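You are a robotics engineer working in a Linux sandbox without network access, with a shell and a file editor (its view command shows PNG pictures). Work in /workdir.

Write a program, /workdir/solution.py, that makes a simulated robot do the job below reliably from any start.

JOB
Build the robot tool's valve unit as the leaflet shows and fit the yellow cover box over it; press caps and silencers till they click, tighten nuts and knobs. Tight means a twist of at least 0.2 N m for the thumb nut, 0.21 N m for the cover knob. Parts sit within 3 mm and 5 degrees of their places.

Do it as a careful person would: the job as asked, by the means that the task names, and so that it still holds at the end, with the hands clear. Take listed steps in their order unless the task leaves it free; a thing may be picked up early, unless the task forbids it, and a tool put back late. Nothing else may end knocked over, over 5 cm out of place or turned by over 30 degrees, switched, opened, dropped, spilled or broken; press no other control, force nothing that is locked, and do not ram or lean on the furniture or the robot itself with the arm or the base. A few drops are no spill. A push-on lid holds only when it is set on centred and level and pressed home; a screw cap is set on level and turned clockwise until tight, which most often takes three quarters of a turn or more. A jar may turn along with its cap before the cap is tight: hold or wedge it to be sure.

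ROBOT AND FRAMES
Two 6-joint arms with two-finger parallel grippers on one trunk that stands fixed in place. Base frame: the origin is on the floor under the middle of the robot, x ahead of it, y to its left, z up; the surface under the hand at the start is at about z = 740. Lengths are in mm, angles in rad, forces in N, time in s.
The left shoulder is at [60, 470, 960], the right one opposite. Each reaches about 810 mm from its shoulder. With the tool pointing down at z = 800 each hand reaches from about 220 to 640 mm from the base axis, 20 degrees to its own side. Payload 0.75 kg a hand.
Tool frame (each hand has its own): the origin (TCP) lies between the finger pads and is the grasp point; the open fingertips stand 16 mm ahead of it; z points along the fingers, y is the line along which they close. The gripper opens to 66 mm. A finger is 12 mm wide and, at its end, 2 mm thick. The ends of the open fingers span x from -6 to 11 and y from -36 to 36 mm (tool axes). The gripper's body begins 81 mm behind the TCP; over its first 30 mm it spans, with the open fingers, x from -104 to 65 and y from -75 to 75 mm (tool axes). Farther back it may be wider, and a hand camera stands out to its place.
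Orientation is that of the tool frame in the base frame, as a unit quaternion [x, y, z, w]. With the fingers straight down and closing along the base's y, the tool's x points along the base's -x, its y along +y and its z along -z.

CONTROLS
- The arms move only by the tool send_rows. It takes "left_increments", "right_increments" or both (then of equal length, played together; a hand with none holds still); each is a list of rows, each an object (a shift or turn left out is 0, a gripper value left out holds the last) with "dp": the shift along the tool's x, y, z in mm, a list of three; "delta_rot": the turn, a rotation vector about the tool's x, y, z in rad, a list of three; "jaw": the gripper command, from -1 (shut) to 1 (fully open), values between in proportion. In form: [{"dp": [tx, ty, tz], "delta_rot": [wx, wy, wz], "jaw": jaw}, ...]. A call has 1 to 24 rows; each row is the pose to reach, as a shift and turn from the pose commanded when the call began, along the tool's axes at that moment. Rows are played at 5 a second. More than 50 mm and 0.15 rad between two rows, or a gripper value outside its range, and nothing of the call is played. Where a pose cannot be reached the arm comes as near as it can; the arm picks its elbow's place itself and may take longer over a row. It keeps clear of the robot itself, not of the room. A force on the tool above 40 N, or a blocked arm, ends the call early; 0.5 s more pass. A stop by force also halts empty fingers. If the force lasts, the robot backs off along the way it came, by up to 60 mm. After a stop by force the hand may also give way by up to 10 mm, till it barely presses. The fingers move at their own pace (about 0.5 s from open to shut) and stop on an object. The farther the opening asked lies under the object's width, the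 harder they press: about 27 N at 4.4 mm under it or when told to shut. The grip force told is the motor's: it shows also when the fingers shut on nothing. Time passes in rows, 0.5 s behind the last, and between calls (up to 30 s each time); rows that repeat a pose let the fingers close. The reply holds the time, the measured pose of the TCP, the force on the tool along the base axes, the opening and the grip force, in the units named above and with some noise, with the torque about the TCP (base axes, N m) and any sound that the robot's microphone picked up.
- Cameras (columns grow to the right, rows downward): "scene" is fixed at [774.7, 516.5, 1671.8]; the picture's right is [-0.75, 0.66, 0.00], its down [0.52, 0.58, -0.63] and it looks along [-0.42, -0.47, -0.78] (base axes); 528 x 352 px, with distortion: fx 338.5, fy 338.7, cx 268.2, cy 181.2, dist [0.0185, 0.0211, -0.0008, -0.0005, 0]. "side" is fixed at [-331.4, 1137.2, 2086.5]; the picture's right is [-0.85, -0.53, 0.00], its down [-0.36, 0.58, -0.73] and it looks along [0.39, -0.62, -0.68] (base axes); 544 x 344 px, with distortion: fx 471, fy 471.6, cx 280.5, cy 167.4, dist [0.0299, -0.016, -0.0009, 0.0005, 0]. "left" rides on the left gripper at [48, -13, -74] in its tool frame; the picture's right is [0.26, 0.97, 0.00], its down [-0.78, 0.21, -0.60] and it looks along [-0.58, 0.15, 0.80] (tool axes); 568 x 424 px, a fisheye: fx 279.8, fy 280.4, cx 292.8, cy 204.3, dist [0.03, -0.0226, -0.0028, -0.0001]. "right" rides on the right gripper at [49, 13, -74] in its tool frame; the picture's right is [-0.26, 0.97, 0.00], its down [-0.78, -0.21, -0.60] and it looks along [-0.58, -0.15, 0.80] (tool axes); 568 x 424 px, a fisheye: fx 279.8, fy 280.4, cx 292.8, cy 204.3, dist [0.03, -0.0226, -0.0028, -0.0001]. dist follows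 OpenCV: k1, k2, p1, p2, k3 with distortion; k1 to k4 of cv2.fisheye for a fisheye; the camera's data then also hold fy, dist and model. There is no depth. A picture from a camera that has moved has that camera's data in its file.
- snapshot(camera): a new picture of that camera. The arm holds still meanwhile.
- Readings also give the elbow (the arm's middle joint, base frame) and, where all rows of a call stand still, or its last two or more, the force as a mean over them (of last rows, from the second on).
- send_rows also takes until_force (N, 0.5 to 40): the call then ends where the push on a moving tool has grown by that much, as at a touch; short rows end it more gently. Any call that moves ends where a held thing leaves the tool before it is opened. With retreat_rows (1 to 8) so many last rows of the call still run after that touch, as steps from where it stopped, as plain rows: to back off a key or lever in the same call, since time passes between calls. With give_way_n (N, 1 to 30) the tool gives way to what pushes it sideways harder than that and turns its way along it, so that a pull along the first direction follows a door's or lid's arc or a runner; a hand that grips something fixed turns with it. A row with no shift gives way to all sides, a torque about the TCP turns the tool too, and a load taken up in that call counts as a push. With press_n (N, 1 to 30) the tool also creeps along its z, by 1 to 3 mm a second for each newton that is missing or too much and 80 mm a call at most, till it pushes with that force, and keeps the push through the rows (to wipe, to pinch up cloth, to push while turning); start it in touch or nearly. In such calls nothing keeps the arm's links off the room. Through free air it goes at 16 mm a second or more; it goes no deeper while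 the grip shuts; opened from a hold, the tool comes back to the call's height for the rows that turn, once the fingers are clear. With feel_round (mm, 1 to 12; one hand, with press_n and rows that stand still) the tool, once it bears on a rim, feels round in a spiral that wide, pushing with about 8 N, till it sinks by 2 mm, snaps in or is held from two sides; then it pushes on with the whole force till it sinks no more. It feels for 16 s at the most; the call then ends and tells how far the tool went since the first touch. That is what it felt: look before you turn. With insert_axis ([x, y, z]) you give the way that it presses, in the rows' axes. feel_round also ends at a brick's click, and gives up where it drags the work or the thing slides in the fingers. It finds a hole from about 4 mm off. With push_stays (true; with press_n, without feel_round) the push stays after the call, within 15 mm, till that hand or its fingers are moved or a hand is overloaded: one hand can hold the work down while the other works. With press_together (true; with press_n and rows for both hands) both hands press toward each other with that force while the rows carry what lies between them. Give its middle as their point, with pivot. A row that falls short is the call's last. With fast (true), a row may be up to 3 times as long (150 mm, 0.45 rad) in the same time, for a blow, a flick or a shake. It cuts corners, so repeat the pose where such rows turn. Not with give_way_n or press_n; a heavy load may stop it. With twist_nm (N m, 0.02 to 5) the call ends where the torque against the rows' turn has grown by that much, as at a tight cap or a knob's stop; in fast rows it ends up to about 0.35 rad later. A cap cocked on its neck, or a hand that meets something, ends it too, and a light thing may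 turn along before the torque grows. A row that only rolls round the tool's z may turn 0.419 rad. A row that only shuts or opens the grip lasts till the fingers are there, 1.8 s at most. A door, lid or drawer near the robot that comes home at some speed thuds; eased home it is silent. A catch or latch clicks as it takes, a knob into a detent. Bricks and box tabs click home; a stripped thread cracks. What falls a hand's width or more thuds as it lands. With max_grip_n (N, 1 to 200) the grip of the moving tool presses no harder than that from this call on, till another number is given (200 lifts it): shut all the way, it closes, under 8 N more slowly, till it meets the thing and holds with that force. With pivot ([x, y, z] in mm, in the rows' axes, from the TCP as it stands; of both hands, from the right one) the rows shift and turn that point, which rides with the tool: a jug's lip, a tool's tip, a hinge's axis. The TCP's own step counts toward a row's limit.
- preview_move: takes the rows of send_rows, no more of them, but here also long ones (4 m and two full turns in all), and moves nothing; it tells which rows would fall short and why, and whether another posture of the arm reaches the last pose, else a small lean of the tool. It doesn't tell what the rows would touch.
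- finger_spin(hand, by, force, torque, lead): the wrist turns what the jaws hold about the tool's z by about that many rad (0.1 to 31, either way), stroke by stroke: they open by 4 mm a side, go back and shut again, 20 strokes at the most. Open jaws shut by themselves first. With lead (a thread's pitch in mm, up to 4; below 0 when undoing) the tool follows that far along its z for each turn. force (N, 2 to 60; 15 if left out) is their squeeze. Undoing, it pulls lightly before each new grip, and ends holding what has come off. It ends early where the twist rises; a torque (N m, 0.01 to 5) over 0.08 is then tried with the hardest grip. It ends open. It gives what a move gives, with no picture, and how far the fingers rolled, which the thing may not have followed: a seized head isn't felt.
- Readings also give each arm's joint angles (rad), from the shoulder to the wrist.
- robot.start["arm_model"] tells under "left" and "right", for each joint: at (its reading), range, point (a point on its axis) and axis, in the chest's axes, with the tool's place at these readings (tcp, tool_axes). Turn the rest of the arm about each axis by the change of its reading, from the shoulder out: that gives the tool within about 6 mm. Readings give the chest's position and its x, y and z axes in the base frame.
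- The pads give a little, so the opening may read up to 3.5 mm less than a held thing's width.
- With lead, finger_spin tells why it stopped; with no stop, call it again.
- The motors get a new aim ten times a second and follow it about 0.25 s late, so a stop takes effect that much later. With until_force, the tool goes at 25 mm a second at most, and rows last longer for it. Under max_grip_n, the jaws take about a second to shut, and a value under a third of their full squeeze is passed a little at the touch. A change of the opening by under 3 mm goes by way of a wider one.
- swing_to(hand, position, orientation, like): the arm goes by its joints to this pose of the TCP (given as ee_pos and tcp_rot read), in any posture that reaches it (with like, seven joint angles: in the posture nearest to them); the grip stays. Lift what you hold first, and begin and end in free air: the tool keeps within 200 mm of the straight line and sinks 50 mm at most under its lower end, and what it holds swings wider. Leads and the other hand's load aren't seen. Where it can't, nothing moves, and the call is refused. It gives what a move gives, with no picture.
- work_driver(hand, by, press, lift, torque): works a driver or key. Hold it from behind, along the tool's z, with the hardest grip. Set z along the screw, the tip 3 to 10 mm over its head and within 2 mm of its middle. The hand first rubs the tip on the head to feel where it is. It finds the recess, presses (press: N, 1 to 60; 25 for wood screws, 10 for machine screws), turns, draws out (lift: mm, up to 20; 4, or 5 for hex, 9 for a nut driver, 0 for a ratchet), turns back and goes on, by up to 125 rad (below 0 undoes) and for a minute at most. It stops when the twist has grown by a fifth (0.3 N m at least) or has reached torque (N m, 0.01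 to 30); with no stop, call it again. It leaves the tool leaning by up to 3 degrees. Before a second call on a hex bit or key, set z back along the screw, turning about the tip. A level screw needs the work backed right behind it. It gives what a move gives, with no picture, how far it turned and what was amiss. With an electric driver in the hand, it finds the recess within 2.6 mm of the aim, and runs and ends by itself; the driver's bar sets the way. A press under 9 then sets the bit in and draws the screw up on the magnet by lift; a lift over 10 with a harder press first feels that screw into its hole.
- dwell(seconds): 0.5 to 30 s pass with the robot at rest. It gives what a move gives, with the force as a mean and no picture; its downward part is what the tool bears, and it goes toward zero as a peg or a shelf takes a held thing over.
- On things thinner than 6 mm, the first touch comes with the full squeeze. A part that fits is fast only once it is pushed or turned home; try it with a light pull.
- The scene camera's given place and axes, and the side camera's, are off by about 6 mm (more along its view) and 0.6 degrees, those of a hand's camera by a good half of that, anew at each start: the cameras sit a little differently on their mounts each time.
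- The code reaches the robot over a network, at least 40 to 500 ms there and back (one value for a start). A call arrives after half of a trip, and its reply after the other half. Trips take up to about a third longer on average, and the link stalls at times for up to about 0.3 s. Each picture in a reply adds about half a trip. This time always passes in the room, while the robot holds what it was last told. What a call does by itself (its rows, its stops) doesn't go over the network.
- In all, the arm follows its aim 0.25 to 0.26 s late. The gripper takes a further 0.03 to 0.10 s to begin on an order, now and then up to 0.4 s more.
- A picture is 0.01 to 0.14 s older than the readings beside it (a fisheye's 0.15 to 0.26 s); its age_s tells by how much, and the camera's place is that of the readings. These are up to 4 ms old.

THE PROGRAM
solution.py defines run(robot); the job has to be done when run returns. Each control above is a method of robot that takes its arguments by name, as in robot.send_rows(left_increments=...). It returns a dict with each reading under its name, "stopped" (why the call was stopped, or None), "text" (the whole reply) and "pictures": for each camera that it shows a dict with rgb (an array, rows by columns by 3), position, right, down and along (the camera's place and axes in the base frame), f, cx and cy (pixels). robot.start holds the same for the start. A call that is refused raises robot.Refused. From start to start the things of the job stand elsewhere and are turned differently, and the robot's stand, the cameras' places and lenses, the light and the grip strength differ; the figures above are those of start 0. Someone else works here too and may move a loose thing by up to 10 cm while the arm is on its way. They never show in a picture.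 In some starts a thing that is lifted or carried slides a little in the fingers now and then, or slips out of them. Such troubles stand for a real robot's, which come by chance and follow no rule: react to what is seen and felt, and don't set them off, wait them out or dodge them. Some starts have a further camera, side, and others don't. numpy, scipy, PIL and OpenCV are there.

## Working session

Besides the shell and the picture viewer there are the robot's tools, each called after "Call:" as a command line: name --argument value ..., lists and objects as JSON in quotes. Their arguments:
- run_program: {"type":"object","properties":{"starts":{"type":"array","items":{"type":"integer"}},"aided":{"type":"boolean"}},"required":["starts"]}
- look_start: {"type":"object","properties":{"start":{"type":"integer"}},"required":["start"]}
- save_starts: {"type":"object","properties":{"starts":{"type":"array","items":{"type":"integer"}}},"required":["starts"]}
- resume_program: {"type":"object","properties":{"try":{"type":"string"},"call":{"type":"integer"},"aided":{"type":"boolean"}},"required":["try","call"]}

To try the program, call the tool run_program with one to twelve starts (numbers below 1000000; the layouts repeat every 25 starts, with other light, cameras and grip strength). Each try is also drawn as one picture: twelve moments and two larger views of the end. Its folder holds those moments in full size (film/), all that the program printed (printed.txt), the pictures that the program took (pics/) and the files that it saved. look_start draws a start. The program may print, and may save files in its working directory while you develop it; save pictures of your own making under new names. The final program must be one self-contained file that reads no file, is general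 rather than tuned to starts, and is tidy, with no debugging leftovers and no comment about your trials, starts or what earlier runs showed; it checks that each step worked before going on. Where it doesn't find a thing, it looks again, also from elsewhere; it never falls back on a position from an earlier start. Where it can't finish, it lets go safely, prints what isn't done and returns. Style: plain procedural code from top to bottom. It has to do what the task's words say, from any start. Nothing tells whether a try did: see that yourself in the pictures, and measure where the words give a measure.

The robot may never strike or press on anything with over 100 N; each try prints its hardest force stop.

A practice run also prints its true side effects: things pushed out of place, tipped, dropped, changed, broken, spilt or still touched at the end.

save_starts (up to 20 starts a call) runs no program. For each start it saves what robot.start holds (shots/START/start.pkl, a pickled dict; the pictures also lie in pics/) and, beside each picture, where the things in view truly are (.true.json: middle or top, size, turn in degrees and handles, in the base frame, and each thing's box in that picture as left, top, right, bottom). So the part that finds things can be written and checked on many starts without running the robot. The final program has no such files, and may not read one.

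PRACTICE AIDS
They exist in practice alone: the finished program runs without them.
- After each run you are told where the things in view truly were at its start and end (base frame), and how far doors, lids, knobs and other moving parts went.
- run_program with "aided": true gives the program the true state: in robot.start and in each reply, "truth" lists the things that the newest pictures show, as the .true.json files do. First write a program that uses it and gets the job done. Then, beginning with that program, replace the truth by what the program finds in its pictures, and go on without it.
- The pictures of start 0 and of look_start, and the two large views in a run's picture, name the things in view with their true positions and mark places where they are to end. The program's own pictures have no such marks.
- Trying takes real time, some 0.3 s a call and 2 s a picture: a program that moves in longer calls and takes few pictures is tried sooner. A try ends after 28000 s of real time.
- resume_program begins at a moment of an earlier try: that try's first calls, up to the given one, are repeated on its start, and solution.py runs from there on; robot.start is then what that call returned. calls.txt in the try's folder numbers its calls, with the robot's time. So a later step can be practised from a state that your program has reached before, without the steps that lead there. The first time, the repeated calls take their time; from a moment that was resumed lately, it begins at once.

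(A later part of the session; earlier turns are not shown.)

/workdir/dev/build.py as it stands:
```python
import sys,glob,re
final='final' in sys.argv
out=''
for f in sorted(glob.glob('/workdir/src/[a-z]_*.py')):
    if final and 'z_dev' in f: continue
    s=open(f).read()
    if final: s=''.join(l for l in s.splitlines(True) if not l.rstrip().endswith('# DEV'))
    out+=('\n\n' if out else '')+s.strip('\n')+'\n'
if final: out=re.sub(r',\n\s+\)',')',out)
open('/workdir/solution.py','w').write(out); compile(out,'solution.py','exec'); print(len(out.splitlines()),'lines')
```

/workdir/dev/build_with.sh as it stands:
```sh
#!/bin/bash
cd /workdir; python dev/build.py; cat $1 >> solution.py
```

```bash
cd /workdir; cat tmp/o1 tmp/o2 | sed 's/elbow.* //; s/ | /|/g' | cut -c1-400; dev/build_with.sh dev/drop_test.py
```

```text
0 [383. -50.] alve l8>8@360,190(9.0)|knob r0>0@230,0(8.5)  85s
1 [436.  97.] ncer l40>40(5.6)|over r0>0@270,-170(13.8)|over l50>50(8.4)|knob r8>8@250,70(8.0)|knob r24>24s90(9.5) 75s
2 [383.  51.] alve l24>24(5.1)|over r0>0@490,-230(13.3)|over r42>42(7.8)  75s
3 [428.   0.] alveL l30>40@270,190(8.5)|alveL l15>15@270,189(15.9)|alveL l55>35@260,-50(10.0)| nut r24>24s210(7.1)|coil l45>45(7.0)|knob r0>0@240,0(8.6)|over r0>0@439,-290(12.8)|over r37>37(7.6)  95s
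4 [440.   1.] alveL l24>24@249,-80(17.6)|alveL r50>40(7.7)|alve l45>45@249,-140(10.9)| nut r35>35s165(8.3)|knob r0>0@250,10(8.5)|over r0>0@490,-280(13.5)|over r42>42(8.0)  80s
5 [433.  50.] alve l24>24(5.5)|knob r40>40@240,120(11.1)|over r50>50(16.5)|knob r24>24s135(7.0) 55s
6 [433. 102.] knob l0>0@250,140(7.9)|over r0>0@269,-160(12.9)|over l45>45(7.5)|knob r24>24s90(9.6) 74s
7 [ 383. -153.] alve l0>0@360,49(6.3)|alve l0>0@239,30(6.5)|coil l30>30@239,30(7.3)|cap l35>35(5.4)|cap l0>0@240,30(6.8)|knob r30>30s300(6.7) 70s
8 [431. -51.] knob r27>27@280,-99(18.0)|alve r35>35@240,-30(10.2)|alve l45>45@240,-30(10.1)| nut r16>16s120(7.5)|knob l45>45@390,150(16.9)|over r35>35(6.1)|knob l16>16s120(6.7)|knob l8>8@240,-59(8.0)  88s
9 [ 437. -101.] alveL l35>55@249,-50(12.2)|ncer l16>16@299,-29(5.6)|alve l30>30(5.4)|alve l0>0@250,-50(6.4)|lock l0>0@250,-50(6.2)|coil l45>45(6.7)|cap r30>30(5.7)|over r0>0@320,-380(9.0)|knob r24>24s105(8.9)|knob r32>32@250,-49(13.5)  95s
10 [430.   1.] ncerL l16>5@280,50(21.7)|ncerL l50>45(7.1)|alve l30>30(6.3)|knob r35>35@239,-60(10.8)|over r0>0@430,-279(12.8)|over r37>37(7.4)  73s
11 [ 431. -201.] ncer l0>0@280,-30(5.5)|ncer l0>0@280,-29(5.5)|alve l0>0@359,19(6.2)|alve l35>35@310,-10(8.5)|lock l40>40@310,-9(9.5)|coil l0>0@310,-9(6.2)|cap r35>35(5.2)  65s
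12 [428. 103.] ncerL l5>5@240,-70(13.3)|ncerL l50>45(7.0)|lock l40>40@300,-80(9.7)|knob r8>8@240,19(9.5)|over r0>0@269,-160(12.7)|over l45>45(7.6)|knob r24>24s90(9.5) 75s
13 [482. 103.] alve l24>24@290,-30(9.9)| nut r24>24s90(10.0)|knob l41>41@310,229(16.5)|over r0>0@269,-40(11.3)|over l33>33(6.2)|knob r35>35s90(11.5) 58s
14 [430.   1.] knob l40>40@239,120(11.9)|over r0>0@429,-280(13.2)|over r37>37(7.5)|knob r24>24s180(6.1) 64s
15 [434. -49.] alve l16>16@250,30(6.6)| nut r16>16s105(8.0)|coil l45>45(7.3)|over r28>28(6.7)|knob r8>8@249,-110(11.8)|knob l16>16s135(6.4)|knob r8>8s270(5.7) 87s
17 [429.  -2.] alveL l45>45@230,110(11.8)| nut r24>24@240,30(9.2)| nut r40>40@270,-250(11.6)|coil l40>40(6.4)|over r0>0@430,-290(12.9)|over r37>37(7.2)  89s
18 [444. 104.] alveL l35>55@260,-50(10.2)|knob r8>8@259,80(8.3)|knob l50>50@280,250(13.1)|over r0>0@280,-160(13.1)|over l45>45(7.9)|knob l30>30s105(9.3) 70s
19 [432. 100.]  nut r16>16s120(7.7)|knob l24>24@290,40(9.4)|knob l40>40@239,100(11.1)|over r30>30@270,-170(20.7)|over r0>0@270,-170(13.8)|over l50>50(8.6)|knob l24>24s105(8.4) 77s
20 [380.   0.]  nut r8>8@230,-59(8.4)|knob l35>35@320,200(10.3)|over r0>0@400,-290(10.8)|over r33>33(5.1)  81s
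21 [429.  51.] alve l40>40(6.8)| nut r0>0@290,-40(7.9)|over r0>0@270,-210(18.0)|over l60>60(12.7)|knob r45>45@300,-200(15.8)|knob r8>8s120(6.4) 80s
22 [432. 102.] alve l16>16(5.6)| nut r24>24s120(8.8)|knob r8>8@250,80(8.2)|over r16>16@270,-159(17.4)|over l45>45(7.5)|knob r24>24s90(9.6) 62s
23 [434. -98.] ncer r40>40(5.3)|alve l0>0@280,-10(6.6)|alve l30>30(5.1)|alveL l0>0@399,219(15.1)|alveL l40>50@280,-9(9.3)|lock l0>0@280,-10(6.2)| bar r35>35(5.4)|coil l45>45(7.0)|over r16>16(8.7)|knob r24>24s90(9.2)  102s
24 [434. -50.] alveL l24>24@239,130(16.1)|alveL l30>60@250,60(10.2)|lock l35>35@250,59(9.2)|knob r8>8@249,-110(12.0)|over r0>0@320,-329(10.3)|knob l16>16s135(6.1)  79s
1914 lines
```

Call:
run_program --starts '[16,2,7,15]' --aided true

```text
start 16: the program ran to its end; ended at 615 s after 337 calls; force stops 0; side effects: none; picture: runs/020_start16/film.png
truly, at the start (base frame, mm): air valve middle [365.0, 357.0, 774.0], turned -180.0 degrees; solenoid coil middle [243.0, 401.0, 752.0], turned -101.0 degrees; air valve middle [595.0, 103.0, 774.0], turned 97.0 degrees; solenoid coil middle [319.0, 450.0, 752.0], turned -131.0 degrees; air valve middle [644.0, 305.0, 774.0], turned 11.0 degrees; solenoid coil middle [265.0, 117.0, 752.0], turned -90.0 degrees; blanking block middle [417.0, 278.0, 758.0], turned -157.0 degrees; clamp bar middle [283.0, 264.0, 756.0], turned -100.0 degrees; yellow cover middle [504.0, -454.0, 815.0], turned 128.0 degrees; coil cap middle [448.0, 193.0, 746.0], turned 131.0 degrees; coil cap middle [401.0, 432.0, 746.0], turned 5.0 degrees; coil cap middle [233.0, 1.0, 746.0], turned 177.0 degrees; thumb nut middle [439.0, -230.0, 747.0], turned -141.0 degrees; exhaust silencer middle [604.0, 250.0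, 759.0], turned 20.0 degrees; cover knob middle [597.0, 34.0, 749.0], turned 158.0 degrees; thumb nut middle [342.0, -193.0, 747.0], turned 171.0 degrees
truly, at the end (base frame, mm): air valve middle [395.0, 558.0, 751.0], turned 30.0 degrees; solenoid coil middle [243.0, 401.0, 752.0], turned -101.0 degrees; air valve middle [592.0, 106.0, 774.0], turned 97.0 degrees; solenoid coil middle [459.0, 273.0, 752.0], turned -132.0 degrees; air valve middle [599.0, 305.0, 751.0], turned 126.0 degrees; solenoid coil middle [263.0, 117.0, 752.0], turned -89.0 degrees; blanking block middle [416.0, 278.0, 758.0], turned -157.0 degrees; clamp bar middle [342.0, 94.0, 756.0], turned -136.0 degrees; yellow cover middle [504.0, -454.0, 815.0], turned 128.0 degrees; coil cap middle [426.0, 199.0, 746.0], turned -58.0 degrees; coil cap middle [402.0, 430.0, 746.0], turned 6.0 degrees; coil cap middle [245.0, -16.0, 746.0], turned -177.0 degrees; thumb nut middle [262.0, -62.0, 747.0], turned -109.0 degrees; exhaust silencer middle [479.0, -59.0, 797.0], turned -32.0 degrees; cover knob middle [597.0, 34.0, 749.0], turned 158.0 degrees; thumb nut middle [265.0, -132.0, 747.0], turned 172.0 degrees

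start 2: the program ran to its end; ended at 648 s after 349 calls; force stops 0; side effects: none; picture: runs/020_start2/film.png
truly, at the start (base frame, mm): air valve middle [504.0, 524.0, 774.0], turned 139.0 degrees; solenoid coil middle [674.0, 412.0, 752.0], turned -154.0 degrees; air valve middle [585.0, 309.0, 774.0], turned -48.0 degrees; solenoid coil middle [353.0, 312.0, 752.0], turned -48.0 degrees; air valve middle [581.0, 118.0, 774.0], turned -173.0 degrees; solenoid coil middle [680.0, 324.0, 752.0], turned 166.0 degrees; blanking block middle [414.0, 248.0, 758.0], turned -13.0 degrees; clamp bar middle [240.0, 310.0, 756.0], turned -90.0 degrees; yellow cover middle [376.0, -347.0, 815.0], turned 148.0 degrees; coil cap middle [572.0, 202.0, 746.0], turned -73.0 degrees; coil cap middle [291.0, 389.0, 746.0], turned 144.0 degrees; coil cap middle [224.0, 181.0, 746.0], turned -161.0 degrees; thumb nut middle [525.0, 74.0, 747.0], turned -132.0 degrees; exhaust silencer middle [524.0, -4.0, 759.0], turned -179.0 degrees; cover knob middle [228.0, -56.0, 749.0], turned 20.0 degrees; thumb nut middle [205.0, -161.0, 747.0], turned -166.0 degrees
truly, at the end (base frame, mm): air valve middle [611.0, 446.0, 751.0], turned -76.0 degrees; solenoid coil middle [602.0, 30.0, 752.0], turned 68.0 degrees; air valve middle [582.0, 309.0, 774.0], turned -48.0 degrees; solenoid coil middle [170.0, 91.0, 752.0], turned -147.0 degrees; air valve middle [618.0, 119.0, 751.0], turned -8.0 degrees; solenoid coil middle [595.0, 207.0, 752.0], turned 168.0 degrees; blanking block middle [414.0, 249.0, 758.0], turned -12.0 degrees; clamp bar middle [336.0, 176.0, 767.0], turned -90.0 degrees; yellow cover middle [376.0, -347.0, 815.0], turned 148.0 degrees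; coil cap middle [572.0, 200.0, 746.0], turned -73.0 degrees; coil cap middle [331.0, 343.0, 746.0], turned 139.0 degrees; coil cap middle [152.0, 116.0, 52.0], turned -172.0 degrees; thumb nut middle [516.0, 78.0, 747.0], turned -112.0 degrees; exhaust silencer middle [506.0, 58.0, 759.0], turned 74.0 degrees; cover knob middle [328.0, 38.0, 791.0], turned 89.0 degrees; thumb nut middle [206.0, -163.0, 747.0], turned -161.0 degrees

start 7: the program ran to its end; ended at 650 s after 385 calls; force stops 0; side effects: none; picture: runs/020_start7/film.png
truly, at the start (base frame, mm): air valve middle [407.0, 348.0, 774.0], turned 102.0 degrees; solenoid coil middle [581.0, 140.0, 752.0], turned -65.0 degrees; air valve middle [350.0, 231.0, 774.0], turned -118.0 degrees; solenoid coil middle [582.0, 69.0, 752.0], turned -68.0 degrees; air valve middle [532.0, -111.0, 774.0], turned -158.0 degrees; solenoid coil middle [617.0, 197.0, 752.0], turned -161.0 degrees; blanking block middle [526.0, -230.0, 758.0], turned -105.0 degrees; clamp bar middle [249.0, 142.0, 756.0], turned -57.0 degrees; yellow cover middle [498.0, -534.0, 815.0], turned -95.0 degrees; coil cap middle [588.0, 255.0, 746.0], turned -80.0 degrees; coil cap middle [345.0, 393.0, 746.0], turned -108.0 degrees; coil cap middle [240.0, -235.0, 746.0], turned 166.0 degrees; thumb nut middle [367.0, -383.0, 747.0], turned 162.0 degrees; exhaust silencer middle [528.0, -15.0, 759.0], turned -16.0 degrees; cover knob middle [360.0, -330.0, 749.0], turned 11.0 degrees; thumb nut middle [428.0, -342.0, 747.0], turned -57.0 degrees
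truly, at the end (base frame, mm): air valve middle [408.0, 353.0, 774.0], turned 102.0 degrees; solenoid coil middle [578.0, 144.0, 752.0], turned -66.0 degrees; air valve middle [192.0, 140.0, 751.0], turned -118.0 degrees; solenoid coil middle [535.0, 122.0, 752.0], turned -124.0 degrees; air valve middle [532.0, -112.0, 774.0], turned -158.0 degrees; solenoid coil middle [603.0, 189.0, 752.0], turned -162.0 degrees; blanking block middle [559.0, -202.0, 751.0], turned 42.0 degrees; clamp bar middle [365.0, 77.0, 744.0], turned -59.0 degrees; yellow cover middle [498.0, -534.0, 815.0], turned -95.0 degrees; coil cap middle [597.0, 258.0, 746.0], turned -80.0 degrees; coil cap middle [344.0, 392.0, 746.0], turned -108.0 degrees; coil cap middle [251.0, -225.0, 746.0], turned 58.0 degrees; thumb nut middle [372.0, -384.0, 747.0], turned 162.0 degrees; exhaust silencer middle [591.0, -57.0, 749.0], turned -24.0 degrees; cover knob middle [361.0, -329.0, 749.0], turned 11.0 degrees; thumb nut middle [424.0, -318.0, 747.0], turned -29.0 degrees

start 15: the program ran to its end; ended at 668 s after 366 calls; force stops 1, the hardest at 40 N; side effects: valve was dropped, not set down; coil was dropped, not set down; valve was dropped, not set down; blanking block was dropped, not set down; picture: runs/020_start15/film.png
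truly, at the start (base frame, mm): air valve middle [682.0, 407.0, 774.0], turned 75.0 degrees; solenoid coil middle [541.0, 459.0, 752.0], turned -65.0 degrees; air valve middle [407.0, 236.0, 774.0], turned -101.0 degrees; solenoid coil middle [235.0, -49.0, 752.0], turned -160.0 degrees; air valve middle [436.0, 148.0, 774.0], turned -20.0 degrees; solenoid coil middle [731.0, 197.0, 752.0], turned 130.0 degrees; blanking block middle [345.0, 367.0, 758.0], turned -110.0 degrees; clamp bar middle [250.0, 213.0, 756.0], turned -84.0 degrees; yellow cover middle [481.0, -463.0, 815.0], turned -110.0 degrees; coil cap middle [298.0, -81.0, 746.0], turned -59.0 degrees; coil cap middle [572.0, 75.0, 746.0], turned 155.0 degrees; coil cap middle [584.0, -77.0, 746.0], turned -8.0 degrees; thumb nut middle [620.0, -176.0, 747.0], turned 156.0 degrees; exhaust silencer middle [316.0, 80.0, 759.0], turned -132.0 degrees; cover knob middle [466.0, -238.0, 749.0], turned 95.0 degrees; thumb nut middle [381.0, -281.0, 747.0], turned 87.0 degrees
truly, at the end (base frame, mm): air valve middle [631.0, 263.0, 751.0], turned -136.0 degrees; solenoid coil middle [696.0, 367.0, 752.0], turned 146.0 degrees; air valve middle [404.0, 237.0, 774.0], turned -100.0 degrees; solenoid coil middle [304.0, -23.0, 752.0], turned -163.0 degrees; air valve middle [470.0, 219.0, 756.0], turned 14.0 degrees; solenoid coil middle [697.0, 143.0, 752.0], turned 123.0 degrees; blanking block middle [413.0, 280.0, 758.0], turned -140.0 degrees; clamp bar middle [265.0, 153.0, 746.0], turned -53.0 degrees; yellow cover middle [419.0, -481.0, 815.0], turned -107.0 degrees; coil cap middle [297.0, -81.0, 746.0], turned -59.0 degrees; coil cap middle [628.0, 18.0, 749.0], turned 98.0 degrees; coil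 cap middle [572.0, -79.0, 746.0], turned -3.0 degrees; thumb nut middle [618.0, -176.0, 747.0], turned 155.0 degrees; exhaust silencer middle [291.0, 45.0, 749.0], turned 98.0 degrees; cover knob middle [466.0, -239.0, 749.0], turned 95.0 degrees; thumb nut middle [398.0, -237.0, 747.0], turned 132.0 degrees
```

```bash
cd /workdir && ls && wc -l src/* && ls runs | tail -30
```

```text
dev
pics
runs
shots
solution.py
src
src_v1
src_v2
src_v3
src_v4
start0
tmp
    99 src/a_head.py
    75 src/b_solids.py
   173 src/b_things.py
    28 src/c_colours.py
   233 src/d_vision.py
   257 src/e_arm.py
   260 src/f_plan.py
   106 src/g_survey.py
   204 src/h_find.py
   371 src/i_handle.py
    39 src/j_run.py
    60 src/z_dev.py
  1905 total
011_start7
011_start8
012_start0
013_start0
014_start0
015_start0
016_start100
016_start101
016_start102
016_start103
016_start106
016_start107
017_start102
017_start107
018_start105
018_start109
018_start110
018_start111
018_start112
018_start116
018_start117
018_start119
018_start120
018_start121
018_start122
018_start124
020_start15
020_start16
020_start2
020_start7
```

```bash
cd /workdir && cat src/a_head.py src/b_solids.py src/b_things.py
```

```text
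"""Builds the valve unit as the leaflet shows it and fits the cover over it.

Every part is modelled as a few convex solids. The hand cameras find parts, the
fixture and the part in the hand by fitting these models to the pictures, so each
move is made relative to what is seen. Lengths are in mm, angles in rad.
"""
import functools
import itertools

import cv2
import numpy as np
from scipy.spatial import ConvexHull
from scipy.spatial.transform import Rotation

cv2.setNumThreads(1)

TABLE_Z = 740.0
TABLE_SPAN = np.array([(-225.0, -635), (490, 635)])  # from the fixture
DEG = np.pi / 180
X, Y, Z = np.eye(3)


# ------------------------------------------------------------------ poses (4 x 4 matrices)

def pose(place=(0, 0, 0), turn=(0, 0, 0)):
    """A pose from a position and a rotation vector or matrix."""
    turn = np.asarray(turn, float)
    frame = np.eye(4)
    frame[:3, :3] = turn if turn.ndim == 2 else cv2.Rodrigues(turn)[0]
    frame[:3, 3] = place
    return frame


def spin(axis, angle):
    return pose(turn=axis * angle)


def turns_round(count):
    return np.array([spin(Z, k * 2 * np.pi / count) for k in range(count)])


def inverse(frame):
    return pose(-frame[:3, 3] @ frame[:3, :3], frame[:3, :3].T)


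def carry(frame, points):
    return np.asarray(points, float) @ frame[:3, :3].T + frame[:3, 3]


def turn_of(frame):
    return Rotation.from_matrix(frame[:3, :3]).as_rotvec()


def shifted(frame, shift):
    return pose(frame[:3, 3] + shift, frame[:3, :3])


def turned(frame, turn, pivot):
    """The pose after a turn (rotation vector) about a point."""
    return pose(pivot, turn) @ pose(-np.asarray(pivot, float)) @ frame


def gaps(frames):
    """Shifts and small turns by which poses differ from no move."""
    skew = frames[..., :3, :3] - np.swapaxes(frames[..., :3, :3], -1, -2)
    return np.concatenate([frames[..., :3, 3], skew[..., [2, 0, 1], [1, 2, 0]] / 2], -1)


def length(vector):
    return float(np.linalg.norm(vector))


def unit(vectors):
    return vectors / (np.linalg.norm(vectors, axis=-1, keepdims=True) + 1e-12)


def wrap(angle):
    return (angle + np.pi) % (2 * np.pi) - np.pi


def angle_between(one, other):
    return float(np.arccos(np.clip(unit(one) @ unit(other), -1, 1)))


def about(axis, angles):
    """Rotation matrices about the x (0), y (1) or z (2) axis."""
    one, two = (axis + 1) % 3, (axis + 2) % 3
    turns = np.zeros(np.shape(angles) + (3, 3))
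    turns[..., axis, axis] = 1
    turns[..., one, one] = turns[..., two, two] = np.cos(angles)
    turns[..., two, one] = np.sin(angles)
    turns[..., one, two] = -turns[..., two, one]
    return turns


def tool_pose(place, yaw=0.0, tilt=0.0):
    """Fingers down, turned about the vertical, then tilted towards the way the camera faces."""
    return pose(place, about(2, yaw) @ about(1, -tilt) @ np.diag([-1.0, 1, -1]))


# ------------------------------------------------------------------ models of the things

TABLE, BLACK, METAL, MIRROR, WHITE, RED, ORANGE, BRASS, GREEN, YELLOW, NAVY, BLUE, HOLE, OTHER = range(14)


def solid(corners, paint, edged=True, creased=True, mark=False):
    """A convex solid with points along its edges. A mark is only painted on, as a hole is."""
    corners = np.asarray(corners, float)
    hull = ConvexHull(corners)
    _, first, face = np.unique(np.round(hull.equations, 3) + 0.0, axis=0, return_index=True, return_inverse=True)
    planes, face = hull.equations[first], face.ravel()
    samples = []
    for one, others in enumerate(hull.neighbors):
        for opposite, other in enumerate(others):
            if face[one] < face[other]:
                a, b = np.delete(hull.simplices[one], opposite)
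                count = max(1, round(length(corners[a] - corners[b]) / 2.5))
                samples += [(a, b, face[one], face[other], (k + 0.5) / count) for k in range(count)]
    samples = np.array(samples)
    ends, faces, share = samples[:, :2].astype(int), samples[:, 2:4].astype(int), samples[:, 4:]
    way = corners[ends[:, 1]] - corners[ends[:, 0]]
    middle = (corners.min(0) + corners.max(0)) / 2
    return dict(corners=corners, planes=planes, paint=paint, edged=edged, mark=mark, middle=middle,
                radius=np.linalg.norm(corners - middle, axis=1).max(), faces=faces,
                ends=ends, share=share,  # DEV
                points=corners[ends[:, 0]] + share * way, ways=unit(way),
                sharp=creased & ((planes[faces[:, 0], :3] * planes[faces[:, 1], :3]).sum(1) < 0.55))


def box(xs, ys, zs, paint, **more):
    return solid(list(itertools.product(xs, ys, zs)), paint, **more)


def rounded(xs, ys, zs, radius, paint):
    """A box with rounded upright and upper edges."""
    ways = unit(np.array([way for way in itertools.product((0, 1), repeat=3) if any(way)]))
    corners = [np.array([x, y, zs[1]]) + np.sign([x, y, 1]) * radius * (ways - 1) for x in xs for y in ys]
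    corners = np.concatenate(corners)
    return solid(np.concatenate([corners, corners * (1, 1, 0) + (0, 0, zs[0])]), paint)


def lathe(profile, paint, at=(0, 0, 0), turn=(0, 0, 0), sides=20, **more):
    """A round solid from (radius, height) pairs."""
    angles = np.arange(sides) * 2 * np.pi / sides
    grow = 2 / (1 + np.cos(np.pi / sides))
    rings = [(grow * r * np.cos(a), grow * r * np.sin(a), z) for r, z in profile for a in angles]
    return solid(carry(pose(at, turn), rings), paint, **more)


def hole(radius, at, paint=HOLE, turn=(0, 0, 0)):
    return lathe([(radius, -0.02), (radius, 0.02)], paint, at, turn, sides=12, mark=True)


def skin(model, spacing):
    """Points spread over the faces of a model, with their normals, paints and areas."""
    rows = []
    for piece in model:
        hull = ConvexHull(piece["corners"])
        a, b, c = np.moveaxis(piece["corners"][hull.simplices], 1, 0)
        areas = np.cumsum(np.linalg.norm(np.cross(b - a, c - a), axis=1) / 2)
        count = max(6, int(areas[-1] / spacing ** 2))
        steps = (np.arange(count) + 0.5) / count * areas[-1]
        face = np.searchsorted(areas, steps)
        out = np.sqrt((areas[face] - steps) / np.diff(areas, prepend=0)[face])[:, None]
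        across = (np.arange(count) * 0.618034 % 1)[:, None]
        points = a[face] + out * ((1 - across) * b[face] + across * c[face] - a[face])
        normals = hull.equations[face, :3]
        probes = points + 0.05 * normals
        bare = np.ones(count, bool)
        for other in model:
            bare &= (probes @ other["planes"][:, :3].T + other["planes"][:, 3]).max(1) > 0.4 * (other["mark"] and not piece["mark"])
        rows.append(np.c_[points, normals, np.full((count, 2), (piece["paint"], areas[-1] / count))][bare])
    rows = np.concatenate(rows)
    return dict(points=rows[:, :3], normals=rows[:, 3:6], paints=rows[:, 6].astype(int), areas=rows[:, 7])

def fingers(width):
    """The two fingers in the tool frame, at an opening."""
    model = []
    for side in (1, -1):
        corners = [(-1.8, 0.3, 16), (8.2, 0.3, 16), (-1.8, 2.1, 16), (8.2, 2.1, 16),
                   (19.9, 4.4, -42), (19.9, 27, -42), (-27.4, 7.3, -57), (-27.4, 24, -57)]
        near, far = side * (width / 2 + 4), side * (width / 2 + 26)
        model += [solid([(x, side * (y + width / 2), z) for x, y, z in corners], BLACK, creased=False),
                  lathe([(12, near), (12, far)], BLACK, (20, 0, -53), -X * np.pi / 2, sides=10, edged=False),
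                  box((-29, 26), (near, far), (-85, -55), BLACK, edged=False)]
    return model


def hand_points(opening):
    """Points all over the hand in the tool frame; its body is taken a little larger than it is."""
    tips = fingers(opening)[::3]
    body = [box((-34, 32), (-79, 79), (-104, -77), BLACK), box((-38, 38), (-40, 40), (-235, -104), BLACK),
            box((-108, -38), (-38, 38), (-150, -101), BLACK), box((32, 67), (-28, 28), (-102, -72), BLACK),
            box((-31, 34), (-opening / 2 - 29, opening / 2 + 29), (-77, -42), BLACK)]
    return np.concatenate([piece["points"] for piece in tips] + [skin(tips, 4.5)["points"], skin(body, 8)["points"]]
                          + [piece["points"][::3] for piece in body])


def fixture_model():
    """The base with the manifold, from the middle of its foot; the hoses are on the -x side."""
    model = [box((-102.1, 101.8), (-134.5, 134.5), (1, 11.3), NAVY),
             box((-53.8, 83.5), (-109.3, 109.3), (11.3, 28.4), METAL),
             box((-35.4, 66.1), (-86.7, 86.7), (28.4, DECK), BLUE)]
    for side in (1, -1):
        model += [hole(3.75, (x, side * y, DECK)) for x in (-16.6, 15.4) for y in (16, 48)]
        model += [hole(4.3, (50.3, side * 32, DECK)),
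                  lathe([(2.9, DECK), (2.9, 91.4), (1.9, 92.4)], METAL, (-16.6, side * 76, 0), sides=10),
                  lathe([(3.8, 28.4), (3.8, 126.8), (2.8, 127.8)], METAL, (42.4, side * 95, 0), sides=10)]
        model += [lathe([(5.2, 11.3), (5.2, 13.6)], WHITE, (x, side * 126.4, 0), sides=10) for x in (-91.7, 92.9)]
    for y in (-24, 0, 24):
        model += [lathe([(3.7, -89), (3.7, -50)], RED, (0, y, 38.6), Y * np.pi / 2, sides=8),
                  lathe([(5, -50), (5, -35.4)], BRASS, (0, y, 38.6), Y * np.pi / 2, sides=6, edged=False)]
    return model


def block_model(paint):
    body = [box((-26.5, 26.5), (-10.65, 10.65), (8.7, 35.5), paint)]
    return body + [lathe([(2, 0), (3, 1.5), (3, 8.7)], BRASS, (x, 0, 0), sides=10) for x in (-16, 16)]


def valve_model():
    return (block_model(METAL) + [box((-26.5, -20.9), (y - 0.04, y + 0.04), (12.6, 31.8), BLACK, mark=True) for y in (-10.65, 10.65)]
            + [box((-26.54, -26.46), (-10.65, 10.65), (12.6, 31.8), BLACK, mark=True), hole(4, (-26.8, 0, 22), BLUE, Y * np.pi / 2),
               lathe([(4.3, 35.5), (4.3, 66.7), (2.9, 68.1)], METAL, (STEM, 0, 0), sides=16)])


def knob_model():
    flanks = ((-17, 14), (-6, 15.2), (6, 15.2), (17, 14))
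    rim = [(r * np.cos((lobe + a) * DEG), r * np.sin((lobe + a) * DEG), z)
           for lobe in range(0, 360, 72) for a, r in flanks for z in (5, 18)]
    return [solid(rim, BLACK), lathe([(7, 0), (7, 5)], BLACK, edged=False), hole(3.6, (0, 0, 18))]


def cover_model():
    model = [rounded((-74.6, 74.6), (-114.7, 114.7), (0, 108.4), 4, YELLOW),
             box((-74.65, -74.55), (-41.5, 41.5), (0, 39.5), OTHER, mark=True),
             box((-60.6, -43.3), (-39.7, 39.7), (108.38, 108.42), BLACK, mark=True),
             lathe([(5.45, -42), (5.45, 42)], BLACK, (0, 0, 142.5), X * np.pi / 2, sides=10)]
    for side in (1, -1):
        model += [hole(5.2, (29.9, side * 95, 108.4)), lathe([(5.45, 108.4), (5.45, 134.5)], BLACK, (0, side * 50, 0), sides=10)]
    return model


DECK, STEM = 48.0, 13.2
FIXTURE = fixture_model()
RACK = ([box((-40.4, 40.4), (-131, 131), (0, 11.8), WHITE)] + [hole(4, (0, y, 11.8)) for y in (-70, -110)]
        + [hole(3.4, (x, y, 11.8)) for x in (-16, 16) for y in (-29.8, 14.3, 58.4, 102.5)])
BAR_REST = [box((-19, 19), (y - 6, y + 6), (-12, 0.5), METAL) for y in (-51, 51)] + [box((-9, 9), (-45, 45), (-12, -9), WHITE)]
LEAFLET = [solid([(x, y, z) for y in (-210, 210) for x, z in ((0, 0), (138, 283), (240, 0))], WHITE)]
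UNEXPLORED = [box((-260, 520), (-700, 700), (0, 152), OTHER),
              solid([(x, y, z) for y in (-350, 310) for x, z in ((215, 0), (353, 290), (540, 290), (540, 0))], OTHER)]
UPPER_LIMB, LOWER_LIMB = [box((-55, 115), (-55, 55), (0, 350), OTHER)], [box((-55, 55), (-55, 55), (-40, 345), OTHER)]
WHOLE_HAND = [box((-50, 75), (-85, 85), (-240, 20), OTHER), box((-115, -50), (-45, 45), (-160, -90), OTHER)]
ROBOT_BASE = ([box((-200, 180), (-690, 690), (770, 830), BLACK)]
              + [lathe([(95, 830), (60, 1000)], BLACK, (60, y, 0), sides=8) for y in (-470, 470)])

PAD, SCREW_PAD, HANDLE_PAD = np.array([(3.0, 0, 11), (0, 0, 11), (2, 0, 3)])
TILTS = (0, 8, 16, 24, 30, 35, 40, 45, 50, 55, 60, 65, 75, 90, 105, 120)


def grips(points, width, yaws=(0,), cost=0.0, most=65, pad=PAD, roll=(0, 0, 0), fits=True):
    """Ways to hold a part: the pads' middle on one of the points, the best first, at all tilts about the closing line.

    roll turns them all (a rotation vector in degrees). A grip that fits will do for the seat; the others only move the part about.
    """
    tilts = sorted({sign * tilt for tilt in TILTS for sign in (1, -1) if tilt <= most})
    return [dict(tool=pose(point, np.radians(roll)) @ tool_pose((0, 0, 0), yaw * DEG, tilt * DEG) @ pose(-pad),
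                 width=width, cost=cost + 0.5 * rank, fits=fits)
            for rank, point in enumerate(points) for yaw in yaws for tilt in tilts]


def askew_grips(height, width):
    """Grips with the closing line aslant, for a round part that no level grip gets at."""
    return [grip for roll in (-22, -12, 12, 22) for grip in grips([(0, 0, height)], width, cost=1, most=50, roll=roll * X, fits=False)]


def handle_grips():
    """Grips on the cover's handle, from all sides from which the open hand clears the box."""
    planes = cover_model()[0]["planes"]
    every = [grip for roll in range(-42, 43, 14) for grip in grips([(0, 0, 142.5)], 11, (90, 270), pad=HANDLE_PAD, roll=roll * Y)]
    return [grip for grip in every if (carry(grip["tool"], hand_points(27)) @ planes[:, :3].T + planes[:, 3]).max(1).min() > 4]


def kind(name, model, alike, holds, seats, entry, fixing="set", falls=(), raised=0, weight=0, thread=None):
    """A kind of part.

    alike: how often it looks the same in a full turn. entry: how far above its seat it first touches.
    falls: the turns, in degrees, by which it may have fallen over. raised: the height of its own stand.
    weight: in N, where it is enough to bend the arm. thread: how deep it screws down, and its pitch.
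    """
    corners = np.concatenate([piece["corners"] for piece in model])
    rests = [pose(Z * raised)] * (raised > 0) + [np.eye(4)]
    for fall in falls:
        fallen = pose(turn=fall * DEG)
        rests.append(shifted(fallen, Z * (0.3 - carry(fallen, corners)[:, 2].min())))
    return dict(name=name, model=model, turns=turns_round(alike),
                round=alike > 2, grips=holds, seats=[pose(seat) for seat in seats], entry=entry, fixing=fixing,
                approach=1.1 * entry + 22, weight=weight, thread=thread,
                rests=rests, corners=corners, middle=(corners.min(0) + corners.max(0)) / 2,
                skin=skin(model, np.ptp(corners, axis=0).max() ** 0.7 / 3.6))


VALVE_TOP = DECK + 28
STEMS = [(STEM - 0.6, y) for y in (48, 16, -48)]
SILENCER = kind(
    "silencer",
    [lathe([(2.2, 0), (3.4, 2), (3.4, 10.5)], BRASS, sides=12), lathe([(8.85, 10.5), (8.85, 15.2)], BRASS),
     lathe([(7.7, 15.2), (6.9, 36), (5.9, 37)], ORANGE)],
    24, grips([(0, 0, 24), (0, 0, 29)], 15, most=120) + grips([(0, 0, 18.5)], 37, (0, 180), 3, 0, roll=90 * X, fits=False),
    [(50.3, y, DECK - 10) for y in (32, -32)], 10, "click", [95 * Y])
VALVE = kind(
    "valve", valve_model(),
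    1, grips([(0, 0, 30), (-12, 0, 30), (12, 0, 30)], 22, (0, 180)) + grips([(0, 0, 27), (0, 0, 31)], 54, (90, 270), 0.2, 120)
    + grips([(STEM, 0, 54)], 8.6, range(0, 360, 30), 2, fits=False)
    + [grip for roll in (90, -90) for grip in grips([(-3, 0, 22)], 27, (0, 180), 1.5, roll=roll * X, fits=False)],
    [(-0.6, y, DECK - 8) for y in (48, 16, -48)], 8, falls=[90 * X, -90 * X, 70 * X, -70 * X])
BLOCK = kind(
    "blanking block", block_model(GREEN),
    2, grips([(0, 0, 30), (-12, 0, 30), (12, 0, 30)], 22) + grips([(0, 0, 27), (0, 0, 31)], 54, (90,), 0.2, 120),
    [(-0.6, -16, DECK - 8)], 8, falls=[90 * X])
BAR = kind(
    "clamp bar", [box((-8.85, 8.85), (-85.6, 85.6), (0.8, 8), BLACK)] + [hole(3.55, (0, y, 8)) for y in (-76, 76)],
    2, grips([(0, y, 7) for y in (0, -16, 16)], 18, (90,), most=45), [(-16.6, 0, VALVE_TOP)], 92.4 - VALVE_TOP, raised=12)
NUT = kind(
    "thumb nut",
    [lathe([(12.5, 4.6), (12.5, 15)], BRASS, sides=24), lathe([(6, 0), (6, 4.6)], BRASS, edged=False),
     hole(2.9, (0, 0, 15))],
    24, grips([(0, 0, 9), (0, 0, 11)], 26, pad=SCREW_PAD) + askew_grips(11, 26),
    [(-16.6, y, VALVE_TOP + 8) for y in (76, -76)], 92.4 - VALVE_TOP - 8, "screw", thread=(6.1, 1.0))
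COIL = kind(
    "coil",
    [lathe([(12.8, 0), (12.8, 24)], BLACK, sides=24), lathe([(12.9, 7.4), (12.9, 16)], MIRROR, sides=24), hole(4.65, (0, 0, 24))],
    24, grips([(0, 0, 15), (0, 0, 19)], 26, most=120) + grips([(0, 0, 12)], 24, (0, 180), 2, 0, roll=90 * X, fits=False),
    [(x, y, VALVE_TOP) for x, y in STEMS], 32, falls=[90 * Y])
CAP = kind(
    "cap", [lathe([(8.55, 0), (8.55, 10.5), (6.4, 12)], RED)],
    24, grips([(0, 0, 8), (0, 0, 10)], 18), [(x, y, VALVE_TOP + 24) for x, y in STEMS], 8, "click")
COVER = kind(
    "cover", cover_model(), 1, handle_grips(), [(12.5, 0, 12)], 116, weight=5)
KNOB = kind(
    "knob", knob_model(),
    5, grips([(0, 0, 10.5), (0, 0, 13)], 29, pad=SCREW_PAD) + askew_grips(14, 29),
    [(42.4, y, 120.5) for y in (95, -95)], 7.3, "screw", thread=(7.6, 1.25))
STEPS = (SILENCER, VALVE, BLOCK, BAR, NUT, COIL, CAP, COVER, KNOB)
NAMES = [each["name"] for each in STEPS]
```

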